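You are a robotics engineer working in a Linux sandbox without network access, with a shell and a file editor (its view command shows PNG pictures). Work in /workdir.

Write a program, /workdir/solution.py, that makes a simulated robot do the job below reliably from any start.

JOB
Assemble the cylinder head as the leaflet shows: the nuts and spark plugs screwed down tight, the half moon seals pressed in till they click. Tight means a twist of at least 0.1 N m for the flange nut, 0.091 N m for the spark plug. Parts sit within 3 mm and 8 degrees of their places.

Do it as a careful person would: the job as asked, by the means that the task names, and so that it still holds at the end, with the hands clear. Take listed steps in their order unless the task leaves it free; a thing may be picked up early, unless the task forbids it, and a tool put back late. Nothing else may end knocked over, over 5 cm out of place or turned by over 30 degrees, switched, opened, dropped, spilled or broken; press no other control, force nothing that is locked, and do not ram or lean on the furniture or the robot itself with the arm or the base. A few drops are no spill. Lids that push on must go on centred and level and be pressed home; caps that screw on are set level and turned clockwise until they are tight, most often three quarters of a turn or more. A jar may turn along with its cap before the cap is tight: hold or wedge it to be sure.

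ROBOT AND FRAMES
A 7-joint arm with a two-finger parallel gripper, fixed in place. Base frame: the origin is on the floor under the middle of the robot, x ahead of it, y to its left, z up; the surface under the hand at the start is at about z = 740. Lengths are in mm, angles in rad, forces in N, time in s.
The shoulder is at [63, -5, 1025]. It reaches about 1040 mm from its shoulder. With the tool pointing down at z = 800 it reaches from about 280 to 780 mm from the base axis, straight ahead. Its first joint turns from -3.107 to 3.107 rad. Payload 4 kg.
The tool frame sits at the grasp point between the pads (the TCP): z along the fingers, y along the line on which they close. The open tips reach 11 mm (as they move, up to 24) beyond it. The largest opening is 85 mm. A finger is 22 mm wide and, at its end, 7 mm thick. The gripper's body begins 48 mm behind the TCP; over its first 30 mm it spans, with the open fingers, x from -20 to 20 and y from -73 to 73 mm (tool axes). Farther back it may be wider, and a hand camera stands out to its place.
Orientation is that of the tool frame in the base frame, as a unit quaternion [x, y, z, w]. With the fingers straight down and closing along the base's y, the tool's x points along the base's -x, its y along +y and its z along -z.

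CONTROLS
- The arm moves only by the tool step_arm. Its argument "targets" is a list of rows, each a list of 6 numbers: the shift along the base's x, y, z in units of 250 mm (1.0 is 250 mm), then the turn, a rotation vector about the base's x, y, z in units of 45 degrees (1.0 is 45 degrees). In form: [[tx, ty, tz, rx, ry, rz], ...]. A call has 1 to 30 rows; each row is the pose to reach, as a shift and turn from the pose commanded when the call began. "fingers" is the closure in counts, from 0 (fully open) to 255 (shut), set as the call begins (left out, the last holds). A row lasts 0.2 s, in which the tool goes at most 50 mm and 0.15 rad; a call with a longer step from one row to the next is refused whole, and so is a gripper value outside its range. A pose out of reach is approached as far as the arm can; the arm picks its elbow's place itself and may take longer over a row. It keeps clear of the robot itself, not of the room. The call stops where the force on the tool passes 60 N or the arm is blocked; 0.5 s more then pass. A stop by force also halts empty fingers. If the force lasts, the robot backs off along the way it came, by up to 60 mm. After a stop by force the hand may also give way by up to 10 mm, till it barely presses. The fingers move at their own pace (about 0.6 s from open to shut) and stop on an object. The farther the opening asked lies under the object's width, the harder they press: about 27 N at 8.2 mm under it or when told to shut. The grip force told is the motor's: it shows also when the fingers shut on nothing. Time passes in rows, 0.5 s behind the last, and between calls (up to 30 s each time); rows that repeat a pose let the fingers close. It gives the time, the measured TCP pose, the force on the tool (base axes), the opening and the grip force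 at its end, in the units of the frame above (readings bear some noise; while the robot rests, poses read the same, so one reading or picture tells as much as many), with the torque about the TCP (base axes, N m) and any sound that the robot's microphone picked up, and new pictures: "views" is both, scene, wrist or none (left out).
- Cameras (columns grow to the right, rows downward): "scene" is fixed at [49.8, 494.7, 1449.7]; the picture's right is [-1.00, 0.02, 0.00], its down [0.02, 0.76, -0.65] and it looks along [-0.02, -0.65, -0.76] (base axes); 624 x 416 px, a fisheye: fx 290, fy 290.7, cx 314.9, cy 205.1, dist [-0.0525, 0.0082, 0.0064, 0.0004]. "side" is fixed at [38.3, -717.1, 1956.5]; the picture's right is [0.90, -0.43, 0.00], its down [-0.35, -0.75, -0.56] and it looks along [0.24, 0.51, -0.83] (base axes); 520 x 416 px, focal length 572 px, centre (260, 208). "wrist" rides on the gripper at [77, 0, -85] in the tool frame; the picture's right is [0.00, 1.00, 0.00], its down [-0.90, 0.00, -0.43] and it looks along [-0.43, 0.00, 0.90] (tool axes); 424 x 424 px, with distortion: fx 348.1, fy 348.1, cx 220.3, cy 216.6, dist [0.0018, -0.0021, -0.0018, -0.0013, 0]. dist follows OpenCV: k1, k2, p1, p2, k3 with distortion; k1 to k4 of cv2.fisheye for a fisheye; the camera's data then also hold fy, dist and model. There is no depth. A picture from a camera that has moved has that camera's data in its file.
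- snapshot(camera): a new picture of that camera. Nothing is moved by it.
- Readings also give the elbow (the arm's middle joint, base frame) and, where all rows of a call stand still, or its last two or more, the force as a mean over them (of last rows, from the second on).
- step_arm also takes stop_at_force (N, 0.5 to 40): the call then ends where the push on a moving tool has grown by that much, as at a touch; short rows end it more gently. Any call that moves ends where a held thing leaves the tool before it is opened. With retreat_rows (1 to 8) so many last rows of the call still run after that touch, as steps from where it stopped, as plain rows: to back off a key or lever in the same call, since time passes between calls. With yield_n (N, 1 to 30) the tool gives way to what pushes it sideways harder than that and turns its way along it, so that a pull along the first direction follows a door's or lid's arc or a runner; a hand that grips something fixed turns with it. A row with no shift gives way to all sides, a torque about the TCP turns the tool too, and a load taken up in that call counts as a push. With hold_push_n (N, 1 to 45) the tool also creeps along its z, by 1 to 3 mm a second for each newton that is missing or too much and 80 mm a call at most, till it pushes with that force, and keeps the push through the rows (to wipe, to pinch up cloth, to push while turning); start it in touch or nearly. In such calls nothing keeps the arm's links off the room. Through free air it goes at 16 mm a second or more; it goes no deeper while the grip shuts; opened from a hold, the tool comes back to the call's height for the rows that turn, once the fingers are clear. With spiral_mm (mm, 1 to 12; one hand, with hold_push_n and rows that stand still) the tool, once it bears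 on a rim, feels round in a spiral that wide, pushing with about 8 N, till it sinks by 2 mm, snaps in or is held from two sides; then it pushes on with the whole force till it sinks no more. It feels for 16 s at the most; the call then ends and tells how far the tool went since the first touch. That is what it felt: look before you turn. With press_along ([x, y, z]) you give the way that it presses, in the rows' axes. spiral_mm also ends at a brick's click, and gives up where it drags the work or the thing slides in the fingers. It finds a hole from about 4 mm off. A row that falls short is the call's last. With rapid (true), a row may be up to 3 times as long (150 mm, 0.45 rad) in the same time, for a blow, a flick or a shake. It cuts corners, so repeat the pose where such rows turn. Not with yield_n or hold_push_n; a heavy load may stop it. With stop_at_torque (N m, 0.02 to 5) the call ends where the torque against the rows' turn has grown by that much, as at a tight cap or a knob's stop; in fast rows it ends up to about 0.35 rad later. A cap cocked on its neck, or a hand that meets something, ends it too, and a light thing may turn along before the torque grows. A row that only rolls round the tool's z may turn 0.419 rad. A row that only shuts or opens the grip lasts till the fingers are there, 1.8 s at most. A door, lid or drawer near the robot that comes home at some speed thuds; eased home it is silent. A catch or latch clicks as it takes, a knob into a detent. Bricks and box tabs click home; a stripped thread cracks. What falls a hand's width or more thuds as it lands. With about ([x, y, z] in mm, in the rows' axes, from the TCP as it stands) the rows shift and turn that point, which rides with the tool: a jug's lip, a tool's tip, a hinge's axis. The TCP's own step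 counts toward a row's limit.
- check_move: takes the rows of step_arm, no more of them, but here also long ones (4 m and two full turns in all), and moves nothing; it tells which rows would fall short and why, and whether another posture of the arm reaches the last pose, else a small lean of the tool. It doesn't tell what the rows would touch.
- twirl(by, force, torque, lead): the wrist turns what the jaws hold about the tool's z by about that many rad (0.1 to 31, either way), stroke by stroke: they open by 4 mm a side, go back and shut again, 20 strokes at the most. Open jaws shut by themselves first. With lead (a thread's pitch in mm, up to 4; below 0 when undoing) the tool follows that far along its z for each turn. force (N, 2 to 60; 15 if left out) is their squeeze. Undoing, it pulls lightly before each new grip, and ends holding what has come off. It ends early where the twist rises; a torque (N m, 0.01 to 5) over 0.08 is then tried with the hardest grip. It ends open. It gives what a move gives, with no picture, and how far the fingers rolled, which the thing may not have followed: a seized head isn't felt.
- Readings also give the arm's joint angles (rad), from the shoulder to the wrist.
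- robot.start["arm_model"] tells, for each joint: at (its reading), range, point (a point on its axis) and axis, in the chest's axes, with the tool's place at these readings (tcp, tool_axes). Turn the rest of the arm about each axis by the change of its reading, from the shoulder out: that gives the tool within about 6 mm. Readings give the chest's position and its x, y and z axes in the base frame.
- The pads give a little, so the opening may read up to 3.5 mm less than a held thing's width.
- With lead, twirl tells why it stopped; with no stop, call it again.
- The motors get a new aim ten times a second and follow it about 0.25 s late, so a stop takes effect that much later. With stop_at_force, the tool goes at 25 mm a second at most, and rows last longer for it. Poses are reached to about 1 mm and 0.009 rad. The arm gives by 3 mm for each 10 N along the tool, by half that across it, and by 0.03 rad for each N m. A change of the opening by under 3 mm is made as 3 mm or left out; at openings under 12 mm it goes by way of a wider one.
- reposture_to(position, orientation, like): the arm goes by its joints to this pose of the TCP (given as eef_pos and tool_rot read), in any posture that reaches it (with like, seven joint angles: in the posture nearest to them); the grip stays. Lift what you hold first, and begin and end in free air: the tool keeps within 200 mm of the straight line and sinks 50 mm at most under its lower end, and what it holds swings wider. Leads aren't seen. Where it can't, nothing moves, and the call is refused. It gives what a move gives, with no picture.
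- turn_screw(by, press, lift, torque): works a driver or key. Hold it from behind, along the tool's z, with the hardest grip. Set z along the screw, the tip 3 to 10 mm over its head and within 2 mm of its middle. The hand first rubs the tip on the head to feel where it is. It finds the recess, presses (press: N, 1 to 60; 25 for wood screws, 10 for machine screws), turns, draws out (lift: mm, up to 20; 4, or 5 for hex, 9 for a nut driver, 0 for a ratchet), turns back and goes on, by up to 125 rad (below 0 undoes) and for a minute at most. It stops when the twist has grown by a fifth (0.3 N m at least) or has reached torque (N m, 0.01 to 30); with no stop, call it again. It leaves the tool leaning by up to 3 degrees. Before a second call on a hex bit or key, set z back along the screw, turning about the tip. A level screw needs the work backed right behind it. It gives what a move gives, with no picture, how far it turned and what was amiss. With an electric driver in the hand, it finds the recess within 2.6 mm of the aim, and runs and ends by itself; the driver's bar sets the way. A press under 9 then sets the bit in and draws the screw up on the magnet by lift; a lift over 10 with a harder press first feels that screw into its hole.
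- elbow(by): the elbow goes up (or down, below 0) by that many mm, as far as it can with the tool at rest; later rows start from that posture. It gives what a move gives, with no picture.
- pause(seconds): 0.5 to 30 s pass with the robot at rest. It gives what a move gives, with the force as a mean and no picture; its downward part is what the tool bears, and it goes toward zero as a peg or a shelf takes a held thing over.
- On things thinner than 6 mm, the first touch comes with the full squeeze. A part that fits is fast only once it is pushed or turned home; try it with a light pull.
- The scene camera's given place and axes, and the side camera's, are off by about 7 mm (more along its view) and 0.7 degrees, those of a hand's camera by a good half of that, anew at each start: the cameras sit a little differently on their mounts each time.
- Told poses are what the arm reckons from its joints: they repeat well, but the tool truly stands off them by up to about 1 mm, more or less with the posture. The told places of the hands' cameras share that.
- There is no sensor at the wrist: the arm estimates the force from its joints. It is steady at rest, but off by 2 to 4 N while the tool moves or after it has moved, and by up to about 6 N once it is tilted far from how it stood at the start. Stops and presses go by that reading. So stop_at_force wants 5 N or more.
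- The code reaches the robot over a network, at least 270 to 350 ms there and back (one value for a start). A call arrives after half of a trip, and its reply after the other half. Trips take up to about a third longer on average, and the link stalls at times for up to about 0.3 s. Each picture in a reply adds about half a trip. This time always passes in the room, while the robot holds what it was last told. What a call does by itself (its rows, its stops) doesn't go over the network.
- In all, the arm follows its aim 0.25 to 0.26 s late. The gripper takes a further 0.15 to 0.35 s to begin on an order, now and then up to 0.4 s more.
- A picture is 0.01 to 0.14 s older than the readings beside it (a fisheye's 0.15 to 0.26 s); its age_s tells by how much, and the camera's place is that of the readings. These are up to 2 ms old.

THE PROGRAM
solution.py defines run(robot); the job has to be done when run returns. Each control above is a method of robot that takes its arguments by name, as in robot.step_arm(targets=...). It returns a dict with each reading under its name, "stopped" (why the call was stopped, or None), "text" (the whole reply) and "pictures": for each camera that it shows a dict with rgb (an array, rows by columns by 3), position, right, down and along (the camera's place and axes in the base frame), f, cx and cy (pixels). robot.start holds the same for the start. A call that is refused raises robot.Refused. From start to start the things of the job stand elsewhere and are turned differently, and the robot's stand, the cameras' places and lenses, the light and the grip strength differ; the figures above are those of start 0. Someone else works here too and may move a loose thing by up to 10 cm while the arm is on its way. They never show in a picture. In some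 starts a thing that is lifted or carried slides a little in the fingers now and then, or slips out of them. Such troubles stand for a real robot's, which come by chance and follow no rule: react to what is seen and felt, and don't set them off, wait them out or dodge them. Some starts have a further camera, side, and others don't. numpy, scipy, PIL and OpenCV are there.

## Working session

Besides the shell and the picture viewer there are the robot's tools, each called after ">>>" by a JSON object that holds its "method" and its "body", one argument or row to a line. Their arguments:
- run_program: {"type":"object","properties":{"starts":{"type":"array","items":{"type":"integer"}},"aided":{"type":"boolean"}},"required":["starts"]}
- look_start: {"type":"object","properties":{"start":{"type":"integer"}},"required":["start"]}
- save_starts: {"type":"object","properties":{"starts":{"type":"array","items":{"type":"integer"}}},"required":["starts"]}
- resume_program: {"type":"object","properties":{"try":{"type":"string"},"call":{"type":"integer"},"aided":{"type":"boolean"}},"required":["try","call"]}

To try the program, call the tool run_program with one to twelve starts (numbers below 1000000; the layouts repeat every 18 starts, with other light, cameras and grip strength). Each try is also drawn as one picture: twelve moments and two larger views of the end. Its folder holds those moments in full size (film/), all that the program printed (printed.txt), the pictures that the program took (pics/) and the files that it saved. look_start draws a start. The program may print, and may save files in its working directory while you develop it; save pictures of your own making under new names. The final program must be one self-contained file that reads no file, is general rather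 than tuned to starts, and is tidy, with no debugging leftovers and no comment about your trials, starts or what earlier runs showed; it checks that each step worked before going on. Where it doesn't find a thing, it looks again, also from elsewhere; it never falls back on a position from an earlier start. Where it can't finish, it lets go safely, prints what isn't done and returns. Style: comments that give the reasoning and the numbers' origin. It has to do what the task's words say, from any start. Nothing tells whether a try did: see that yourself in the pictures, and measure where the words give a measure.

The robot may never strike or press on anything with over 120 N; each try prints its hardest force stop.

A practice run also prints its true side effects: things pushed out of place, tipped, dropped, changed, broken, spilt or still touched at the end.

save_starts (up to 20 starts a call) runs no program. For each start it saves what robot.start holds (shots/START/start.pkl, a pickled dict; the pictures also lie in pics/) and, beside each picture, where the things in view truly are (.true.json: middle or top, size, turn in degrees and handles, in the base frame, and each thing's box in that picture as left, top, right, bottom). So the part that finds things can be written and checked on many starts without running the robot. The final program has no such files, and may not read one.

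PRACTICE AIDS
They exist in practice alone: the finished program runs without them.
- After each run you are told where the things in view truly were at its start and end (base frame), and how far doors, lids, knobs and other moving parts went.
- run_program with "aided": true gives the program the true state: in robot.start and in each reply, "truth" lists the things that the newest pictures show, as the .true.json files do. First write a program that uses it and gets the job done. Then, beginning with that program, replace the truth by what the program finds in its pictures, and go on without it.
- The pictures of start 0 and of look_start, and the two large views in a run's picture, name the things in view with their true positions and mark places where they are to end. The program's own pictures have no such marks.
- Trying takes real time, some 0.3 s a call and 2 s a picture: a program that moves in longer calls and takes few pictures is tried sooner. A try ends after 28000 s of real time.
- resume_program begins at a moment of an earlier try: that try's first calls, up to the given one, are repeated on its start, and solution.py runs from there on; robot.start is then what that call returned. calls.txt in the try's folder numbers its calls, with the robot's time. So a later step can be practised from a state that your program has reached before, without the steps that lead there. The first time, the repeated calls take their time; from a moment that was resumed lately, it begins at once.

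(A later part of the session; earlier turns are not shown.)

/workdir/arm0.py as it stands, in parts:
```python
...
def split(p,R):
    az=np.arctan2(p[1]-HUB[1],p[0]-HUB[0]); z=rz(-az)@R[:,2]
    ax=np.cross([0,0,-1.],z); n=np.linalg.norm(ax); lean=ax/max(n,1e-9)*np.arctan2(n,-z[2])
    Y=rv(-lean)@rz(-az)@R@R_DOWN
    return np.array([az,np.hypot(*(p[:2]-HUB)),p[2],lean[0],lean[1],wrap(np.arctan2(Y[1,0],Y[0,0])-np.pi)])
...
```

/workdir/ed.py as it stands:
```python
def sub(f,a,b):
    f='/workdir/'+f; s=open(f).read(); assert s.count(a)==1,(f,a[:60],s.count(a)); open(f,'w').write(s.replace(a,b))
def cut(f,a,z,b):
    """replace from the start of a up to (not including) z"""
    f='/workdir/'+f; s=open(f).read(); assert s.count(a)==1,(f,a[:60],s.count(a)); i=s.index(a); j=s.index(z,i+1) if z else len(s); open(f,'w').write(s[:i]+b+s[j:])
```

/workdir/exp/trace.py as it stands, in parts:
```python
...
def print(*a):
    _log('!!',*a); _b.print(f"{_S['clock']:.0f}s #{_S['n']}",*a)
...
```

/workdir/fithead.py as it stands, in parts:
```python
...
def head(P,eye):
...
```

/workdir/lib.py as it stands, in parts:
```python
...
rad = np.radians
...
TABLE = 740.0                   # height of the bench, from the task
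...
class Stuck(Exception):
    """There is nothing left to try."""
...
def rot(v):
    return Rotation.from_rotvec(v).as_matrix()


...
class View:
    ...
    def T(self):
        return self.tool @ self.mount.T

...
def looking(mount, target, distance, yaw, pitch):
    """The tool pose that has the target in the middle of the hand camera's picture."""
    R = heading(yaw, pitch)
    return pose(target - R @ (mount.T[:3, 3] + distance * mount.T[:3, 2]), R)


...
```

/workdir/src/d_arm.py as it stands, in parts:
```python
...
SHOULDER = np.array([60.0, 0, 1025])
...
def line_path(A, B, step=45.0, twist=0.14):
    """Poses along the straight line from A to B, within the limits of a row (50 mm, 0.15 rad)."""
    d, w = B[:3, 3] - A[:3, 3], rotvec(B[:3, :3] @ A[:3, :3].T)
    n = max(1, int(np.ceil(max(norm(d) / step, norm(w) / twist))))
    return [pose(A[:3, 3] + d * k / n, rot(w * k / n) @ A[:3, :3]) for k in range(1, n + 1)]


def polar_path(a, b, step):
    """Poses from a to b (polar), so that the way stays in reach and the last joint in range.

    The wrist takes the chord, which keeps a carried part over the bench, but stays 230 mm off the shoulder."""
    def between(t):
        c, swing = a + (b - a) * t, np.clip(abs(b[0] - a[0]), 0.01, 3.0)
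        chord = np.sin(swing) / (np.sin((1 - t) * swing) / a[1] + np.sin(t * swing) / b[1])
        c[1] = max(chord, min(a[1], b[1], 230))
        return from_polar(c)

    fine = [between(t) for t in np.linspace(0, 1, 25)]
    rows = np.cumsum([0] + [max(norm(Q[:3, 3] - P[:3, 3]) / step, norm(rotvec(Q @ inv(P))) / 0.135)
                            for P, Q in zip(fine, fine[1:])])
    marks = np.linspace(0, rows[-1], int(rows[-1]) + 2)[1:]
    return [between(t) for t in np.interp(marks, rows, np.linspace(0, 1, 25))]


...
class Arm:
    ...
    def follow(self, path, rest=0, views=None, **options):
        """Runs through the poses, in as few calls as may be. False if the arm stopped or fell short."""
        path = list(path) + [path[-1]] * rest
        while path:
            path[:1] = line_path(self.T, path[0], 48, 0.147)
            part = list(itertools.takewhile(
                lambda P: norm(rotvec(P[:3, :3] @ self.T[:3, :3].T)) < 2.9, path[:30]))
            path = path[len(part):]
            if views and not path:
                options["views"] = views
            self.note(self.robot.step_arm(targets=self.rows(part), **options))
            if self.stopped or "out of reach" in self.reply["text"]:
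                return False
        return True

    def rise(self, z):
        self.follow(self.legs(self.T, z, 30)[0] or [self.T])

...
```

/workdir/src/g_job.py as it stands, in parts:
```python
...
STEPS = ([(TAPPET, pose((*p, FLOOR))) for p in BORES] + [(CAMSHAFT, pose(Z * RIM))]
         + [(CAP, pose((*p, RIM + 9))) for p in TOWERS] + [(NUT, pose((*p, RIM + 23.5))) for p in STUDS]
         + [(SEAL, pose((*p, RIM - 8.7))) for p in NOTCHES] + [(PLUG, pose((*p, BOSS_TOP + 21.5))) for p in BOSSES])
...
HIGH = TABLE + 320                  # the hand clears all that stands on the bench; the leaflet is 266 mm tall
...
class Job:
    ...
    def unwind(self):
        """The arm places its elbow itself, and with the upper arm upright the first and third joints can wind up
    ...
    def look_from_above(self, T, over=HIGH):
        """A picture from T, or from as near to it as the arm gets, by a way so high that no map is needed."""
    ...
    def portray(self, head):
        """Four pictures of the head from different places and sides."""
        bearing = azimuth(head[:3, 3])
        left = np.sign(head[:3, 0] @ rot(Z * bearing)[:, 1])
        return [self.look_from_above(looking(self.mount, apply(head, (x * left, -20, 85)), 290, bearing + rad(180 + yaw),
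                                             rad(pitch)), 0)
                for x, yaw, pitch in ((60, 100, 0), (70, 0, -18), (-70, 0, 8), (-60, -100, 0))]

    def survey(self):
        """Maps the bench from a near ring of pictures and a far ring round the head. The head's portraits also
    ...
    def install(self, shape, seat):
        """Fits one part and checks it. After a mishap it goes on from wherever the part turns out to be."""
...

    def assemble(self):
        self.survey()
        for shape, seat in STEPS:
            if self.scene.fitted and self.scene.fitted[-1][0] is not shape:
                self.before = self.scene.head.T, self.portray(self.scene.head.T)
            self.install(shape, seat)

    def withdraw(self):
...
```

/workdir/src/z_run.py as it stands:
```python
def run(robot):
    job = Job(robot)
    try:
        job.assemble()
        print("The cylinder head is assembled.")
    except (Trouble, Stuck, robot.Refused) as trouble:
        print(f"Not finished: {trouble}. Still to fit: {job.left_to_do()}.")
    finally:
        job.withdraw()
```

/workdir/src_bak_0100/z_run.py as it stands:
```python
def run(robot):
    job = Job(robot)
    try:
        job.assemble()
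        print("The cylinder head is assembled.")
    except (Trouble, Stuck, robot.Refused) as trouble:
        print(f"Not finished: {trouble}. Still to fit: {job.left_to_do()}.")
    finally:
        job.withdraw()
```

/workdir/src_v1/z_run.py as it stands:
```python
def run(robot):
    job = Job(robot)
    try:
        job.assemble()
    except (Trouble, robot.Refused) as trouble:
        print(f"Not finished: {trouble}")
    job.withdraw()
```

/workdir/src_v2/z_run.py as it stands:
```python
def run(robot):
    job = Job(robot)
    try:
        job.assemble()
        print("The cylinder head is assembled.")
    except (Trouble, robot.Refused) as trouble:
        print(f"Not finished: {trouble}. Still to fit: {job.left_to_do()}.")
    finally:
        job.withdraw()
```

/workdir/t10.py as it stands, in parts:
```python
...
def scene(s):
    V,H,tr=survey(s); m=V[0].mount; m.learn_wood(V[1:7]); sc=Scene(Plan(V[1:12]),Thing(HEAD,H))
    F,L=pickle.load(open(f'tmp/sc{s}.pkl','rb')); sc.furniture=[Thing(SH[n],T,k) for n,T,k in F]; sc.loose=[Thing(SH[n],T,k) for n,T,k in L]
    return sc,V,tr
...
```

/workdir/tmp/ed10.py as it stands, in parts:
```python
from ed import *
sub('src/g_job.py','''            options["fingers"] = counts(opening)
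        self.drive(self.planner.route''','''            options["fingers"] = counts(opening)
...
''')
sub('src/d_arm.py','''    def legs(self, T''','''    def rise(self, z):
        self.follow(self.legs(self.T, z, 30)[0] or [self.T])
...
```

```bash
cd /workdir; cat src/f_plan.py; cat exp/trace.py exp/wind.py exp/drop.py; cat lg.sh; cat build.py
```

```text
# ---------------------------------------------------------------- planning

FAR = 40.0                      # gaps wider than this don't matter
HOVER = 45.0                    # the hand comes in along its fingers from this far back
SNUG = 1.2                      # the least room for a finger: the arm is true to about 1 mm

# jaws: the ways to pinch the part, each an axis, the width along it and a point between the pads; the first is
#       the one for fitting, with the finger tips at the height tips
# turns: how many turns about its z leave the part the same
# entry: how far above its seat the part first meets the head
Handling = collections.namedtuple("Handling", "jaws tips turns entry")
HANDLING = {
    TAPPET: Handling([(Y, 28, Z * 0)], 3, 24, 12),
    CAMSHAFT: Handling([(X, 6, Z * 20)], 12, 2, 28),
    CAP: Handling([(Y, 68, Z * 0), (X, 18, Z * 2), (Z, 18, Y * 21)], -6, 2, STUD_TOP - RIM),
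    NUT: Handling([(Y, 13, Z * 1)], -2, 6, 8.5),
    SEAL: Handling([(X, 15, Z * 1), (Y, 34.8, Z * 8.2), (Z, 17.4, Z * 0)], -2, 2, 18),
    PLUG: Handling([(Y, 10.6, Z * 10), (Y, 17.5, Z * -10), (Z, 69, Z * 0)], -2, 12, 12.8),
}
HOLDERS = {board: Body(board.body.pieces[1:]) for board in BOARDS}

# T is the tool's pose for the grip, g the part's pose in the tool frame once it is held; the jaws stand at
# opening before and after; cost ranks the grips.
Grip = collections.namedtuple("Grip", "T g width opening cost")


def variants(shape):
    n = HANDLING[shape].turns
    return [turn(Z * 2 * np.pi * k / n) for k in range(n)]


def tool_at(tips, y, z, width):
    return pose(tips - z * tip_reach(width), np.column_stack([np.cross(y, z), y, z]))


def grips_at(part, T, width, cost, wider=0):
    """The grip with 5 mm of play on each side, and with 3 for tight places; none if the arm can't get there."""
    cost += strain(T)
    wider = max(wider, 3 * (part.shape is NUT))     # for its flange
    g = inv(T) @ part.T
    if part.shape is TAPPET and g[2, 2] > 0:        # either end will do for its top
        g = g @ turn(X * np.pi)
    return [Grip(T, g, width, width + wider + play, cost + extra)
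            for play, extra in ((10, 0), (6, 0.8)) if cost < np.inf]


def fitting_grips(part):
    """The grips along the part's own axis. The camshaft's gear can be taken anywhere round its rim."""
    handling = HANDLING[part.shape]
    axis, width, _ = handling.jaws[0]
    upright = tool_at(Z * handling.tips, axis, -Z, width)
    leans = rad(range(-180, 180, 15)) if part.shape is CAMSHAFT else [0]
    poses = [(part.T @ S @ turn(axis * lean) @ upright, lean) for S in variants(part.shape) for lean in leans]
    return [grip for T, lean in poses if T[2, 2] < -0.6 for grip in grips_at(part, T, width, 3 * abs(lean))]


def leaning_grips(part, askew=np.zeros(3)):
    """Grips on a part as it lies, with the hand leaning about the jaws' axis. A leaning pad reaches down only
    with one corner, so the part is also tried off the pad's middle. With askew (a rotation vector) the hand is
    turned by that much, and the jaws turn the part after it as they shut."""
    shape, grips = part.shape, []
    floor = shape.body.lowest(part.T) + (2.7 if shape is NUT else 2)        # a nut's flange is 2 mm thick
    # A plug that is held level by its ceramic swings down and slips out; its weight is in the hex.
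    jaws = HANDLING[shape].jaws[int(shape is PLUG and abs(part.T[2, 2]) < 0.8):]
    for (axis, width, point), S in itertools.product(jaws, variants(shape)[::1 + (shape is TAPPET)]):
        p = apply(part.T @ S, point)
        turned = Thing(shape, pose(p) @ turn(askew) @ pose(-p) @ part.T)
        y = (turned.T @ S)[:3, :3] @ axis
        if abs(y[2]) > (0.55 if HANDLING[shape].turns < 12 else 0.27):
            continue
        sides = SIDES if axis is Z else [1]         # the variants reverse the other axes
        if axis is Z and S[0, 0] < 1:
            continue
        for side, lean, shift in itertools.product(sides, rad(range(-56, 57, 8)), (-7, -4, 0, 4, 7)):
            z = rot(y * lean) @ unit(y * y[2] - Z)
            x = np.cross(y, z)
            corner = p[2] + shift * x[2] - 11 * abs(x[2]) - (width / 2 + 10) * abs(y[2])
            deepest = min(7, (corner - floor) / -z[2])
            for depth in np.arange(deepest, 0.5, -3.5):
                cost = 4 / (min(depth, 11 - abs(shift)) + 1) + lean ** 2 + 2 * abs(y[2]) + (axis is Z)
                grips += grips_at(turned, tool_at(p + shift * x + depth * z, side * y, z, width), width, cost,
                                  min(22, 2 * shape.body.radius - width) * norm(askew))
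    return grips


def crude_grips(part):
    """Upright grips across a part from any side; the jaws turn it as they shut."""
    P, width = apply(part.T, part.shape.body.points), min(jaws[1] for jaws in HANDLING[part.shape].jaws)
    grips = []
    for y, depth, shift in itertools.product(ring(Z * 0, 1, 36), (8, 4), (-3, 0, 3)):
        span = np.ptp(P @ y)
        if span < STROKE - 12:
            T = tool_at(part.at - Z * depth + np.cross(y, Z) * shift, y, -Z, width)
            grips += grips_at(part, T, width, 6 / depth + abs(shift) / 6, span - width)
    return grips


def clearance(things, T, width, held=None):
    """The least gap between the hand at T and the bench or the things. held is a Thing in the tool frame."""
    riders = [(fingers(min(85, round(width))), T, 0), (PALM, T, 2)]      # the palm's model is coarse
    if held:
        riders.append((held.shape.body, T @ held.T, 0))
    centres = np.array([thing.at for thing in things]).reshape(-1, 3)
    radii = np.array([thing.shape.body.radius for thing in things])
    least = FAR
    for body, A, spare in riders:
        least, back = min(least, body.lowest(A) - TABLE - spare), inv(A)
        for i in np.flatnonzero(body.gap(apply(back, centres)) - radii - spare < least):
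            other, B = things[i].shape.body, back @ things[i].T
            gap = other.gap(apply(inv(B), body.points)).min()
            if gap < FAR + 20:
                least = min(least, gap - spare, body.gap(apply(B, other.points)).min() - spare)
    return least


def cheapest(options, surcharge):
    """The (cost, option) that is cheapest with its surcharge, which is slow to work out and never below 0."""
    best = np.inf, None
    for cost, option in sorted(options, key=lambda o: o[0]):
        if cost >= best[0]:
            break
        best = min(best, (cost + surcharge(option), option), key=lambda o: o[0])
    return best


def looking(mount, target, distance, yaw, pitch):
    """The tool pose that has the target in the middle of the hand camera's picture."""
    R = heading(yaw, pitch)
    return pose(target - R @ (mount.T[:3, 3] + distance * mount.T[:3, 2]), R)


def azimuth(p):
    return np.arctan2(p[1] - SHOULDER[1], p[0] - SHOULDER[0])


class Planner:
    """Chooses views, grips and ways that the arm can reach and that touch nothing known."""

    def __init__(self, scene, mount):
        self.scene, self.mount = scene, mount
        self.taken = []             # places that turned out not to be free

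    def route(self, arm, T, width, held):
        """Up, across and down, as low as is clear. Nothing overhangs, so only the way across is checked. Longer
        ways pass over the head's height wherever it is, since someone may have moved it."""
        things = self.scene.things()
        hanging = max(25, apply(held.T, held.shape.body.points)[:, 2].max()) if held else 25
        heights = [TABLE + STUD_TOP + hanging + extra for extra in (25, 60, 110, 170, 240)]
        if norm(T[:3, 3] - arm.T[:3, 3]) < 120:
            heights[:0] = [0, max(T[2, 3], arm.T[2, 3]) + 20]
        for over in heights:
            legs = arm.legs(T, over, 30 if held else 44)
            margin = min(18, clearance(things, T, width, held) - 1) if over == 0 else 18
            if all(clearance(things, P, width, held) > margin for P in legs[1]):
                # The arm cuts a corner unless the pose there is repeated.
                return [P for leg in legs for P in leg + leg[-1:]]
        raise Trouble("there is no free way")

    def vantages(self, target, distance, width, held=None, but=(), turn_by=0.0):
        """Two tool poses from which the camera sees the target, with 40 degrees between the lines of sight if it can."""
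        things = self.scene.things()
        blockers = solids(self.scene.things(but))
        P = target + box(*[(-8, 8)] * 2, [6])
        options = []
        for more, yaw, pitch in itertools.product((0, 50, 110), turn_by + rad(range(0, 360, 30)),
                                                  rad([12, 0, -15, -35, -50])):
            T = looking(self.mount, target, distance + more, yaw, pitch)
            if strain(T) < np.inf:
                options.append((strain(T) + more / 60 + 0.5 * abs(pitch), T))

        def hindrance(T):
            eye = (T @ self.mount.T)[:3, 3]
            if clearance(things, T, width, held) < 20:
                return np.inf
            return 5 * np.any([body.hides(apply(inv(B), P), apply(inv(B), eye), 1) for body, B in blockers], 0).mean()

        _, first = cheapest(options, hindrance)
        if first is None:
            raise Trouble("there is nowhere to look from")
        sight = first[:3, :3] @ self.mount.T[:3, 2]
        _, second = cheapest([(cost + 6 * max(0, 0.7 - angle(T[:3, :3] @ self.mount.T[:3, 2], sight)), T)
                              for cost, T in options], hindrance)
        return [first, second]

    def effort(self, T, grip, but=()):
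        """The cost of working the jaws at T and of the way there along the fingers; inf if that won't go."""
        things = self.scene.things(but)
        cost = max(strain(T), strain(backed(T, HOVER)), strain(shifted(T, Z * 25)))
        if cost == np.inf or any(clearance(things, T, width) < SNUG for width in (grip.opening, grip.width)):
            return np.inf
        room = min(clearance(things, backed(T, d), grip.opening) for d in (3.5, 15, 30, HOVER))
        return cost + 0.4 * max(0, 6 - room) if room > SNUG else np.inf

    def placing(self, shape, seat, grip):
        """The cost of the best way to set a part on its seat with this grip, and the seat turned that way."""
        def tool(turned):
            return self.scene.head.T @ turned @ inv(grip.g)

        return cheapest([(0, seat @ S) for S in variants(shape)], lambda turned: self.effort(tool(turned), grip))

    def direct(self, part, seat, usable):
        """The grip with which a part can go straight to its seat, or None. A nut has to be truly in line with the
        hand, which is sure only if it stood level."""
        if part.shape is NUT and angle(part.T[:3, 2], Z) > 0.05:
            return None

        def surcharge(grip):
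            cost = self.effort(grip.T, grip, [part])
            # Grips along the part's axis are all alike at the seat.
            return cost + self.placing(part.shape, seat, grip)[0] if cost < np.inf and grip.g[2, 2] > -0.99 else cost

        return cheapest([(grip.cost, grip) for grip in fitting_grips(part) if usable(grip)], surcharge)[1]

    def restaging(self, part, usable):
        """The grip for bringing a part to a better place, and more upright if it isn't; None if there is none.
        Square grips are tried first, then ever more askew ones. A nut can be taken at any turn about its axis."""
        def rounds():
            if part.shape is CAMSHAFT:
                yield fitting_grips(part)
                return
            spin = part.T[:3, 2] if part.shape is NUT else Z
            twists = [spin * a for a in rad([-20, -10, 10, 20] + [-30, 30] * (part.shape is NUT))]
            tilts = [rad(12) * side + Z * twist for side in ring(Z * 0, 1, 6) for twist in rad([-15, 0, 15])]
            for turns in ([Z * 0], twists, tilts):
                yield [grip for askew in turns for grip in leaning_grips(part, askew)]
            yield crude_grips(part)

        for grips in rounds():
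            _, grip = cheapest([(grip.cost + self.laying(part.shape, grip)[0], grip) for grip in grips if usable(grip)],
                               lambda grip: self.effort(grip.T, grip, [part]))
            if grip:
                return grip
        return None

    def dragging(self, part):
        """For a part that is too hemmed in for the jaws: the tool pose that has the shut finger tips on its top,
        and the shortest shift that takes it to where it can be gripped. None if there is no such."""
        others = self.scene.things([part])
        top = np.array([*part.at[:2], apply(part.T, part.shape.body.points)[:, 2].max()])
        for shift in np.vstack([ring(Z * 0, r, 12) for r in (12, 24)]):
            halfway, moved = (Thing(part.shape, shifted(part.T, k * shift + Z)) for k in (0.5, 1))
            if max(overlap(halfway, others), overlap(moved, others)) < 1:
                poses = [tool_at(top + 3 * unit(shift), y, -Z, 0) for y in ring(Z * 0, 1, 12)]
                _, T = cheapest([(strain(T), T) for T in poses], lambda T: 0 if min(
                    clearance(others, P, 0) for P in (T, shifted(T, shift), backed(T, 20))) > SNUG else np.inf)
                if T is not None and any(self.effort(grip.T, grip, [part]) < np.inf for grip in crude_grips(moved)):
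                    return T, shift
        return None

    @staticmethod
    def laying(shape, grip):
        """The best lean for letting go of a part over a flat top: its cost, the lean and the TCP's height over the top."""
        leans = rad(np.arange(-60.0, 41, 2))
        ups = -np.column_stack([np.sin(leans), 0 * leans, np.cos(leans)])       # the vertical, in tool axes
        height = np.max([spare - (points @ ups.T).min(0) for points, spare in (
            (apply(grip.g, shape.body.points), 0), (fingers(round(grip.width)).points, 2.5), (PALM.points, 8))], 0)
        tilt = np.arccos(np.clip(ups @ grip.g[:3, 2], -1, 1))
        if shape is PLUG:       # on its 12 mm thread it stands only if it is let go upright
            tilt[tilt > 0.15] = np.pi / 2
        costs = 5 * tilt + 0.15 * (height + ups @ grip.g[:3, 3]) + leans ** 2
        i = costs.argmin()
        return costs[i], leans[i], height[i]

    def free_spots(self):
        """Flat, bare places in easy reach, well away from the bench's edge and from all things: (cost, point)."""
        scene, plan = self.scene, self.scene.plan
        cells, bare = plan.cells[::6, ::6].reshape(-1, 2), plan.bare[::6, ::6].ravel()
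        P = np.c_[cells, np.full(len(cells), TABLE + 12)]
        room = np.min([HOLDERS.get(thing.shape, thing.shape.body).gap(apply(inv(thing.T), P))
                       for thing in scene.things()], 0)
        r, inside, away = norm(cells - SHOULDER[:2], axis=1), plan.inside(cells), norm(P - scene.head.at, axis=1)
        costs = (np.maximum(0, abs(r - 470) - 70) / 60 + np.maximum(0, 110 - inside) / 40
                 + np.maximum(0, 70 - room) / 15 + 2 * (1 - bare) + (away / 300) ** 2)
        spots = []
        for i in np.flatnonzero((room > 35) & (inside > 50) & (bare > 0.55) & (r > 300) & (r < 640) & (away < 520)):
            heights = scene.supports(P[i], 38)
            if len(heights) == 1 and all(norm(cells[i] - p[:2]) > 60 for p in self.taken):
                spots.append((costs[i], np.array([*cells[i], heights[0]])))
        return sorted(spots, key=lambda spot: spot[0])[:25]

    def putting_down(self, shape, grip):
        """The tool pose in which to let go of a held part. If it won't come to stand upright, it is turned so that
        the hand can right it next by leaning sideways, where the arm has most play, and towards free room."""
        _, lean, height = self.laying(shape, grip)
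        things, held, options = self.scene.things(), Thing(shape, grip.g), []
        lying = heading(0, lean)[2] @ grip.g[:3, 2] < 0.8
        for (cost, spot), yaw in itertools.product(self.free_spots(), rad(range(0, 360, 30))):
            R = heading(yaw + azimuth(spot), lean)
            T = pose(spot + Z * height - (R @ grip.g[:3, 3]) * [1, 1, 0], R)
            options.append((cost + strain(T) + 3 * lying * abs(R @ grip.g[:3, 2] @ rot(Z * azimuth(spot))[:, 0]), T))

        def surcharge(T):
            if clearance(things, shifted(T, Z * 6), grip.width, held) < 4:
                return np.inf
            part = T @ grip.g
            top = np.arctan2(part[1, 2], part[0, 2])
            cramped = lying and clearance(things, pose(part[:3, 3] + Z * 40, heading(top, rad(-50))), STROKE) < 5
            return self.effort(T, grip) + 3 * cramped

        return cheapest(options, surcharge)[1]

# ---- development tracing
import pickle as _pk, builtins as _b, traceback as _tb, time as _time, sys as _sys
np.set_printoptions(precision=2,suppress=True,linewidth=220)
_S=dict(n=0,job=None,clock=0,truth={})
_STD=('clock','eef_pos','tool_rot','ft_force','ft_torque','grip_width','gripper_force','joint angles','elbow',"joints allow a turn about the tool's z of",'chest position','chest axes')
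_NAMES={'bucket tappet':TAPPET,'cam bearing cap':CAP,'camshaft':CAMSHAFT,'flange nut':NUT,'half moon seal':SEAL,'spark plug':PLUG,'cylinder head':HEAD}
def _log(*a):
    with open('log.txt','a') as f: _b.print(*a,file=f)
def print(*a):
    _log('!!',*a); _b.print(f"{_S['clock']:.0f}s #{_S['n']}",*a)
def _show(T): return np.r_[T[:3,3],np.degrees(Rotation.from_matrix(T[:3,:3]).as_euler('xyz'))].round(1)
def _true(shape,p):
    L=[t for t in _S.get('last',[]) if _NAMES.get(t['name']) is shape]
    if not L: return ''
    t=min(L,key=lambda t:norm(t['centre']-p)); return f"TRUE d={(np.array(t['centre'])-p).round(1)} yaw {t['yaw']} tilt {t['tilt']}"
class _Proxy:
    def __init__(s,r): s.r=r; s.start=r.start; s.Refused=r.Refused
    def __getattr__(s,name):
        def call(**k):
            if _S['clock']>_S.get('budget',3000): raise SystemError('dev budget')
            rep=getattr(s.r,name)(**k); _S['n']+=1; _S['clock']=rep['clock']; j=_S['job']
            f=_sys._getframe(1); who=[]
            while f:
                if f.f_code.co_name not in('follow','drive','feel','slide','call','wrapped','run','assemble','install','<listcomp>','_run','<module>') and 'self' in f.f_locals and isinstance(f.f_locals['self'],Job): who.append(f.f_code.co_name)
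                f=f.f_back
            extra=[l.split('; the commanded')[0] for l in rep['text'].split('\n') if l.split(':')[0] not in _STD and 'picture' not in l]
            T=pose(rep['eef_pos'],Rotation.from_quat(rep['tool_rot']).as_matrix()); tip=T[:3,3]+tip_reach(rep['grip_width'])*T[:3,2]
            H=j.scene.head.T if j and j.scene else np.eye(4)
            _log(f"#{_S['n']} {rep['clock']:.0f}s {'<'.join(who[:3])} {name if name!='step_arm' else len(k['targets'])}",{a:b for a,b in k.items() if a not in('targets','views')} or '',apply(inv(H),tip).round(1),'F',(rep['ft_force']@H[:3,:3]).round(1),'w',rep['grip_width'],'PIC' if rep.get('pictures') else '',*[e[:230] for e in extra])
            if rep.get('pictures'):
                _S['last']=rep.get('truth',[])
                _pk.dump(dict(rep,tag='<'.join(who[:3]),n=_S['n'],mount=j.mount.T,wood=j.mount.wood,fitted=[(s.name,T) for s,T in j.scene.fitted] if j.scene else [],losses=j.scene.losses if j.scene else [],held=j.held and (j.held.shape.name,j.held.T),things=[(t.shape.name,t.T,t.merit) for t in j.scene.things()] if j.scene else []),open(f"v{_S['n']:04d}.pkl",'wb'))
            return rep
        return call
def _wrap(cls,name,after):
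    f=getattr(cls,name)
    def wrapped(self,*a,**k):
        t=_time.process_time(); r=f(self,*a,**k); _log(f'   {name} ({_time.process_time()-t:.1f}s cpu):',*after(self,a,r)); return r
    setattr(cls,name,wrapped)
def _thing(t): return f'{t.shape.name} {_show(t.T)} m{t.merit:.2f} {_true(t.shape,t.at)}' if t else 'None'
_wrap(Job,'survey',lambda s,a,r:[_show(inv(s.mount.told)@s.mount.T)]+['\n      '+_thing(t) for t in s.scene.things()]+[_pk.dump((s.scene.plan.edges,s.scene.plan.bare),open('plan.pkl','wb')) or ''])
_wrap(Scene,'review',lambda s,a,r:['was',_thing(a[1]),'\n       now',_thing(r)])
_wrap(Scene,'scan',lambda s,a,r:[_thing(t) for t in r])
_wrap(Planner,'direct',lambda s,a,r:[r and (_show(r.g),r.opening)])
_wrap(Planner,'restaging',lambda s,a,r:[r and (_show(r.g),r.opening,r.cost,np.array(s.laying(a[0].shape,r)))])
_wrap(Planner,'dragging',lambda s,a,r:[r and (_show(r[0]),r[1])])
_wrap(Planner,'putting_down',lambda s,a,r:[r is not None and _show(r)])
_wrap(Job,'in_hand',lambda s,a,r:[_show(pose(r.at-s.held.at,r.T[:3,:3]@s.held.T[:3,:3].T)),f'm{r.merit:.2f}',_true(r.shape,apply(s.arm.T,s.held.at))])
_wrap(Job,'measure_head',lambda s,a,r:[_show(s.scene.head.T),_true(HEAD,apply(s.scene.head.T,[0,-23.5,62.5]))])
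_wrap(Scene,'seek',lambda s,a,r:[r])
_wrap(Scene,'changes',lambda s,a,r:[_thing(t) for t in r])
_wrap(Scene,'examine',lambda s,a,r:[a[1].name,r is not None and _show(inv(a[2])@r),np.round(getattr(s,'evidence',0),2),_true(a[1],apply(s.head.T,a[2][:3,3]))])
_Fit=Fit.__init__
def _fit(self,shape,T,views,*a,**k):
    _Fit(self,shape,T,views,*a,**k); who=_sys._getframe(1).f_code.co_name
    if who in _LOUD: _log(f'      fit {who} {shape.name} n{len(views)} d={_show(inv(T)@self.T)} m{self.match:.2f} seen{self.seen}')
_wrap(Scene,'puzzle_out',lambda s,a,r:[a[2],_thing(r)])
_LOUD=('reach_for','fit_head')
Fit.__init__=_fit
_init=Job.__init__
def _jinit(self,robot): _S['job']=self; _init(self,robot)
Job.__init__=_jinit
_run=run
def run(robot):
    try: _run(_Proxy(robot))
    except Exception: print(_tb.format_exc()[-900:])
    print('end')
def _asm(self):
    c=np.array([*SHOULDER[:2],TABLE])
    def at(a,r=360,p=-20):
        self.look_from_above(looking(self.mount,c+r*rot(Z*rad(a))[:,0],400,rad(a)+np.pi,rad(p)))
        print(a,r,p,self.arm.joints,self.arm.T[:3,3].round(),[l[:140] for l in self.arm.reply['text'].split('\n') if 'reach' in l])
    for a,r,p in [(60,600,-20),(90,360,-4),(120,360,-4),(90,360,-20),(120,360,-20),(0,360,-20),(-60,600,-20),(-90,360,-4),(-120,360,-4),(-90,360,-20),(-120,360,-20),(0,360,-4),(110,620,-35),(110,620,-15),(-110,620,-35),(-110,620,-15)]: at(a,r,p)
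Job.assemble=_asm
# ---- development: let go of parts on purpose, to practise the recovery
import random as _r
DROP=dict(p=0.5,head=0.25,kinds=None,most=1)
_carry=Job.carry_to; _D={}
def _carry_drop(self,seat):
    sh=self.held.shape; key=(sh.name,tuple(seat[:3,3].round()))
    if 'seed' not in _D: _D['seed']=1; _r.seed(int(self.scene.head.at[0]*1000))
    if _D.get(key,0)<DROP['most'] and (DROP['kinds'] is None or sh.name in DROP['kinds']):
        _D[key]=_D.get(key,0)+1
        if _r.random()<(1 if sh is CAMSHAFT else DROP['p']):
            _,turned=self.planner.placing(sh,seat,self.grip)
            T=shifted(self.scene.head.T@turned@inv(self.held.T),Z*(STUD_TOP+20-sh.body.lowest(seat)))
            path=self.planner.route(self.arm,T,self.arm.width,self.held)
            on=[HEAD.body.gap(apply(inv(self.scene.head.T),[[*(P@self.held.T)[:2,3],TABLE+20]]))[0]<0 for P in path]
            want=_r.random()<DROP['head']
            ks=[k for k in range(1,len(path)-3) if on[k]==want and (want or k<16)] or [1]
            k=_r.choice(ks)
            self.drive(path[:k]); held=self.held; self.held=None
            self.arm.follow(path[k:k+3],fingers=counts(self.grip.opening+10))
            self.lost=Thing(sh,self.arm.T@held.T)
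            raise Trouble(f"DROPPED {sh.name} {'over head' if want else ''} from {self.lost.at.round()}")
    return _carry(self,seat)
Job.carry_to=_carry_drop

_S['budget']=9000
_install=Job.install
def _install_on(self,shape,seat):
    try: _install(self,shape,seat)
    except Stuck as e:
        print('STUCK',e)
        if self.held: self.withdraw(); self.held=None
Job.install=_install_on
#!/bin/bash
# lg.sh run first last : compact log between two call numbers
awk -v a=$2 -v b=$3 '/^#[0-9]+ /{n=substr($1,2)+0} n>=a&&n<=b' /workdir/runs/$1/log.txt | sed 's/  */ /g; s/stop_at_force/sf/; s/stopped in row [0-9]*: //; s/the force on the tool changed by as much as was asked/TOUCH/; s/ mean force.*\]$//; s/ ([0-9.]*s cpu)//; s/\[ /[/g; s/ \]/]/g; s/<fetch//; s/{.fingers.: 0} //' | grep -v "^ scan: *$" | cut -c1-${4:-190}
import sys,glob
lib=''.join(open(f).read() for f in sorted(glob.glob('/workdir/src/[a-y]_*.py')))
open('/workdir/lib.py','w').write(lib)
open('/workdir/solution.py','w').write(lib+open('/workdir/src/z_run.py').read()+''.join(open(f).read() for f in sys.argv[1:]))
```

```bash
cd /workdir; cat > tmp/e60.py <<'EOF'
from ed import *
sub('src/d_arm.py','''        path = list(path) + [path[-1]] * rest
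        while path:
''','''        path = [path[0]] + [P for A, B in zip(path, path[1:]) for P in line_path(A, B, 48, 0.147)] + [path[-1]] * rest
        while path:
''')
sub('src/d_arm.py','''    fine = [between(t) for t in np.linspace(0, 1, 25)]
''','''    times = np.linspace(0, 1, 25 + int(20 * abs(b[0] - a[0])))
    fine = [between(t) for t in times]
''')
sub('src/d_arm.py','np.interp(marks, rows, np.linspace(0, 1, 25))','np.interp(marks, rows, times)')
sub('src/g_job.py','''    def assemble(self):
        self.survey()
        for shape, seat in STEPS:
            if self.scene.fitted and self.scene.fitted[-1][0] is not shape:
                self.before = self.scene.head.T, self.portray(self.scene.head.T)
            self.install(shape, seat)
''','''    def insist(self, action):
        """Does something that moves no part, up to three times."""
        for _ in range(3):
            try:
                return action()
            except (Trouble, self.robot.Refused) as trouble:
                print(f"Trying again: {trouble}.")
                self.arm.rise(HIGH)
        raise Stuck("the bench can't be made out")

    def assemble(self):
        self.insist(self.survey)
        for shape, seat in STEPS:
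            if self.scene.fitted and self.scene.fitted[-1][0] is not shape:
                self.before = self.scene.head.T, self.insist(lambda: self.portray(self.scene.head.T))
            self.install(shape, seat)
''')
EOF
./py tmp/e60.py
cat > exp/wind2.py <<'EOF'
def _asm(self):
    c=np.array([*SHOULDER[:2],TABLE])
    def at(a,r=360,p=-20):
        self.look_from_above(looking(self.mount,c+r*rot(Z*rad(a))[:,0],400,rad(a)+np.pi,rad(p)))
        print(a,r,p,self.arm.joints,self.arm.T[:3,3].round(),[l[:140] for l in self.arm.reply['text'].split('\n') if 'reach' in l])
    def force():
        self.arm.joints[2]=2; self.unwind(); print('unwound',self.arm.joints,self.arm.T[:3,3].round())
    for a,r,p in [(60,600,-20),(90,360,-4),(-60,600,-20),(-90,360,-4)]: at(a,r,p)
    force()
    for a,r,p in [(110,620,-35),(-110,620,-35),(-110,620,-15)]: at(a,r,p)
    force()
    at(0,360,-4)
    force()
    at(70,620,-20)
Job.assemble=_asm
EOF
python build.py exp/trace.py exp/wind2.py
```

```text
(no output)
```

>>> {"method": "run_program", "body": {
  "starts": [14,4],
  "aided": true
}}

```text
start 14: the program ran to its end; ended at 63 s after 18 calls; force stops 0; side effects: none; picture: runs/023_start14/film.png
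truly, at the start (base frame, mm): cylinder head middle [380.0, 401.0, 803.0], turned -34.0 degrees; bucket tappet middle [115.0, 594.0, 761.0], turned -47.0 degrees; bucket tappet middle [156.0, 572.0, 761.0], turned 118.0 degrees; bucket tappet middle [162.0, 639.0, 761.0], turned -47.0 degrees; bucket tappet middle [210.0, 588.0, 761.0], turned -47.0 degrees; camshaft middle [526.0, 210.0, 781.0], turned 45.0 degrees; cam bearing cap middle [361.0, 211.0, 749.0], turned 22.0 degrees; cam bearing cap middle [784.0, 147.0, 749.0], turned 85.0 degrees; flange nut middle [587.0, 178.0, 754.0], turned -45.0 degrees; flange nut middle [706.0, 215.0, 754.0], turned 48.0 degrees; flange nut middle [462.0, 64.0, 749.0], turned 66.0 degrees; flange nut middle [585.0, 98.0, 754.0], turned 170.0 degrees; spark plug middle [60.0, 542.0, 782.0], turned -47.0 degrees; spark plug middle [108.0, 492.0, 782.0], turned -47.0 degrees; half moon seal middle [61.0, 605.0, 758.0], turned -147.0 degrees; half moon seal middle [167.0, 393.0, 749.0], turned 177.0 degrees
truly, at the end (base frame, mm): cylinder head middle [380.0, 401.0, 803.0], turned -34.0 degrees; bucket tappet middle [115.0, 594.0, 761.0], turned -47.0 degrees; bucket tappet middle [156.0, 572.0, 761.0], turned 118.0 degrees; bucket tappet middle [162.0, 639.0, 761.0], turned -47.0 degrees; bucket tappet middle [210.0, 588.0, 761.0], turned -47.0 degrees; camshaft middle [526.0, 210.0, 781.0], turned 45.0 degrees; cam bearing cap middle [361.0, 211.0, 749.0], turned 22.0 degrees; cam bearing cap middle [784.0, 147.0, 749.0], turned 85.0 degrees; flange nut middle [706.0, 215.0, 754.0], turned 48.0 degrees; flange nut middle [462.0, 64.0, 749.0], turned 66.0 degrees; flange nut middle [585.0, 98.0, 754.0], turned 170.0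 degrees; spark plug middle [60.0, 542.0, 782.0], turned -47.0 degrees; spark plug middle [108.0, 492.0, 782.0], turned -47.0 degrees; half moon seal middle [61.0, 605.0, 758.0], turned -147.0 degrees; half moon seal middle [167.0, 393.0, 749.0], turned 177.0 degrees; tappet board middle [164.0, 593.0, 755.0], turned -47.0 degrees
4s #1 60 600 -20 [ 0.88  0.47 -0.26  1.37  0.16  0.97 -0.12] [ 357.  515. 1032.] []
8s #2 90 360 -4 [ 1.21  0.32 -0.49  1.6   0.17  1.2  -0.16] [  59.  434. 1023.] []
15s #3 -60 600 -20 [-0.54  0.54  0.86  1.4  -0.55  1.06  0.41] [ 358. -514. 1032.] []
18s #4 -90 360 -4 [-0.81  0.4   1.09  1.64 -0.39  1.26  0.4 ] [  60. -434. 1023.] []
23s #6 unwound [-0.99  0.46  0.02  1.05 -0.01  1.63  0.01] [ 330. -421. 1110.]
32s #8 110 620 -35 [ 0.97 -0.16 -0.72  2.09 -0.31  0.59  0.32] [ -45.  394. 1061.] []
43s #10 -110 620 -35 [-1.17  0.29  0.95  1.92 -0.63  0.5   0.58] [-123. -507. 1021.] []
46s #11 -110 620 -15 [-1.58  0.69  0.74  1.07 -0.52  1.28  0.3 ] [-158. -601. 1032.] []
50s #13 unwound [-0.99  0.46  0.02  1.06 -0.01  1.63  0.01] [ 331. -420. 1110.]
54s #14 0 360 -4 [-0.3   0.3  -0.41  1.61  0.14  1.19 -0.13] [ 494.    1. 1022.] []
57s #16 unwound [-0.    0.46 -0.01  1.06  0.01  1.63 -0.  ] [ 560.    0. 1110.]
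62s #17 70 620 -20 [ 0.96  0.54 -0.44  1.28  0.29  1.02 -0.2 ] [ 269.  577. 1032.] []
62s #17 The cylinder head is assembled.
63s #18 end

start 4: the program ran to its end; ended at 66 s after 19 calls; force stops 0; side effects: none; picture: runs/023_start4/film.png
truly, at the start (base frame, mm): cylinder head middle [410.0, -382.0, 803.0], turned 64.0 degrees; bucket tappet middle [600.0, -146.0, 761.0], turned -71.0 degrees; bucket tappet middle [555.0, -161.0, 761.0], turned -141.0 degrees; bucket tappet middle [647.0, -193.0, 761.0], turned 86.0 degrees; bucket tappet middle [595.0, -212.0, 761.0], turned -141.0 degrees; camshaft middle [223.0, -555.0, 781.0], turned -45.0 degrees; cam bearing cap middle [131.0, -407.0, 749.0], turned 161.0 degrees; cam bearing cap middle [-33.0, -604.0, 749.0], turned -147.0 degrees; flange nut middle [129.0, -607.0, 754.0], turned -30.0 degrees; flange nut middle [257.0, -687.0, 754.0], turned -1.0 degrees; flange nut middle [245.0, -790.0, 745.0], turned 83.0 degrees; flange nut middle [40.0, -709.0, 745.0], turned 69.0 degrees; spark plug middle [562.0, -59.0, 782.0], turned -141.0 degrees; spark plug middle [508.0, -103.0, 782.0], turned -141.0 degrees; half moon seal middle [458.0, -79.0, 749.0], turned -139.0 degrees; half moon seal middle [750.0, -193.0, 750.0], turned 153.0 degrees
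truly, at the end (base frame, mm): cylinder head middle [410.0, -382.0, 803.0], turned 64.0 degrees; bucket tappet middle [600.0, -146.0, 761.0], turned -71.0 degrees; bucket tappet middle [555.0, -161.0, 761.0], turned -141.0 degrees; bucket tappet middle [647.0, -193.0, 761.0], turned 86.0 degrees; bucket tappet middle [595.0, -212.0, 761.0], turned -141.0 degrees; camshaft middle [223.0, -555.0, 781.0], turned -45.0 degrees; cam bearing cap middle [131.0, -407.0, 749.0], turned 161.0 degrees; cam bearing cap middle [-33.0, -604.0, 749.0], turned -147.0 degrees; flange nut middle [129.0, -607.0, 754.0], turned -30.0 degrees; flange nut middle [257.0, -687.0, 754.0], turned -1.0 degrees; flange nut middle [245.0, -790.0, 745.0], turned 83.0 degrees; flange nut middle [40.0, -709.0, 745.0], turned 69.0 degrees; spark plug middle [562.0, -59.0, 782.0], turned -141.0 degrees; spark plug middle [508.0, -103.0, 782.0], turned -141.0 degrees; half moon seal middle [458.0, -79.0, 749.0], turned -139.0 degrees; half moon seal middle [750.0, -193.0, 750.0], turned 153.0 degrees
9s #2 60 600 -20 [ 0.54  0.61 -0.9   1.35  0.61  1.08 -0.42] [ 358.  516. 1032.] []
12s #3 90 360 -4 [ 0.85  0.48 -1.1   1.58  0.47  1.28 -0.44] [  60.  435. 1023.] []
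20s #4 -60 600 -20 [-0.92  0.46  0.21  1.38 -0.13  0.97  0.11] [ 357. -516. 1032.] []
23s #5 -90 360 -4 [-1.24  0.28  0.45  1.63 -0.14  1.19  0.14] [  59. -434. 1022.] []
27s #7 unwound [-0.98  0.46  0.03  1.05 -0.01  1.63  0.01] [ 331. -421. 1110.]
36s #9 110 620 -35 [ 0.96 -0.15 -0.72  2.09 -0.31  0.6   0.34] [ -44.  395. 1061.] []
46s #11 -110 620 -35 [-1.2   0.29  0.92  1.91 -0.63  0.51  0.58] [-125. -507. 1021.] []
49s #12 -110 620 -15 [-1.58  0.69  0.73  1.07 -0.51  1.27  0.29] [-159. -602. 1032.] []
53s #14 unwound [-0.99  0.46  0.02  1.06 -0.01  1.62  0.01] [ 331. -420. 1110.]
56s #15 0 360 -4 [-0.31  0.31 -0.41  1.6   0.13  1.2  -0.11] [ 495.   -1. 1023.] []
60s #17 unwound [-0.    0.46  0.    1.06 -0.    1.63  0.01] [ 560.   -1. 1110.]
64s #18 70 620 -20 [ 0.97  0.54 -0.43  1.28  0.29  1.02 -0.21] [ 271.  578. 1032.] []
64s #18 The cylinder head is assembled.
66s #19 end
```

```bash
cd /workdir; python build.py exp/trace.py
```

```text
(no output)
```

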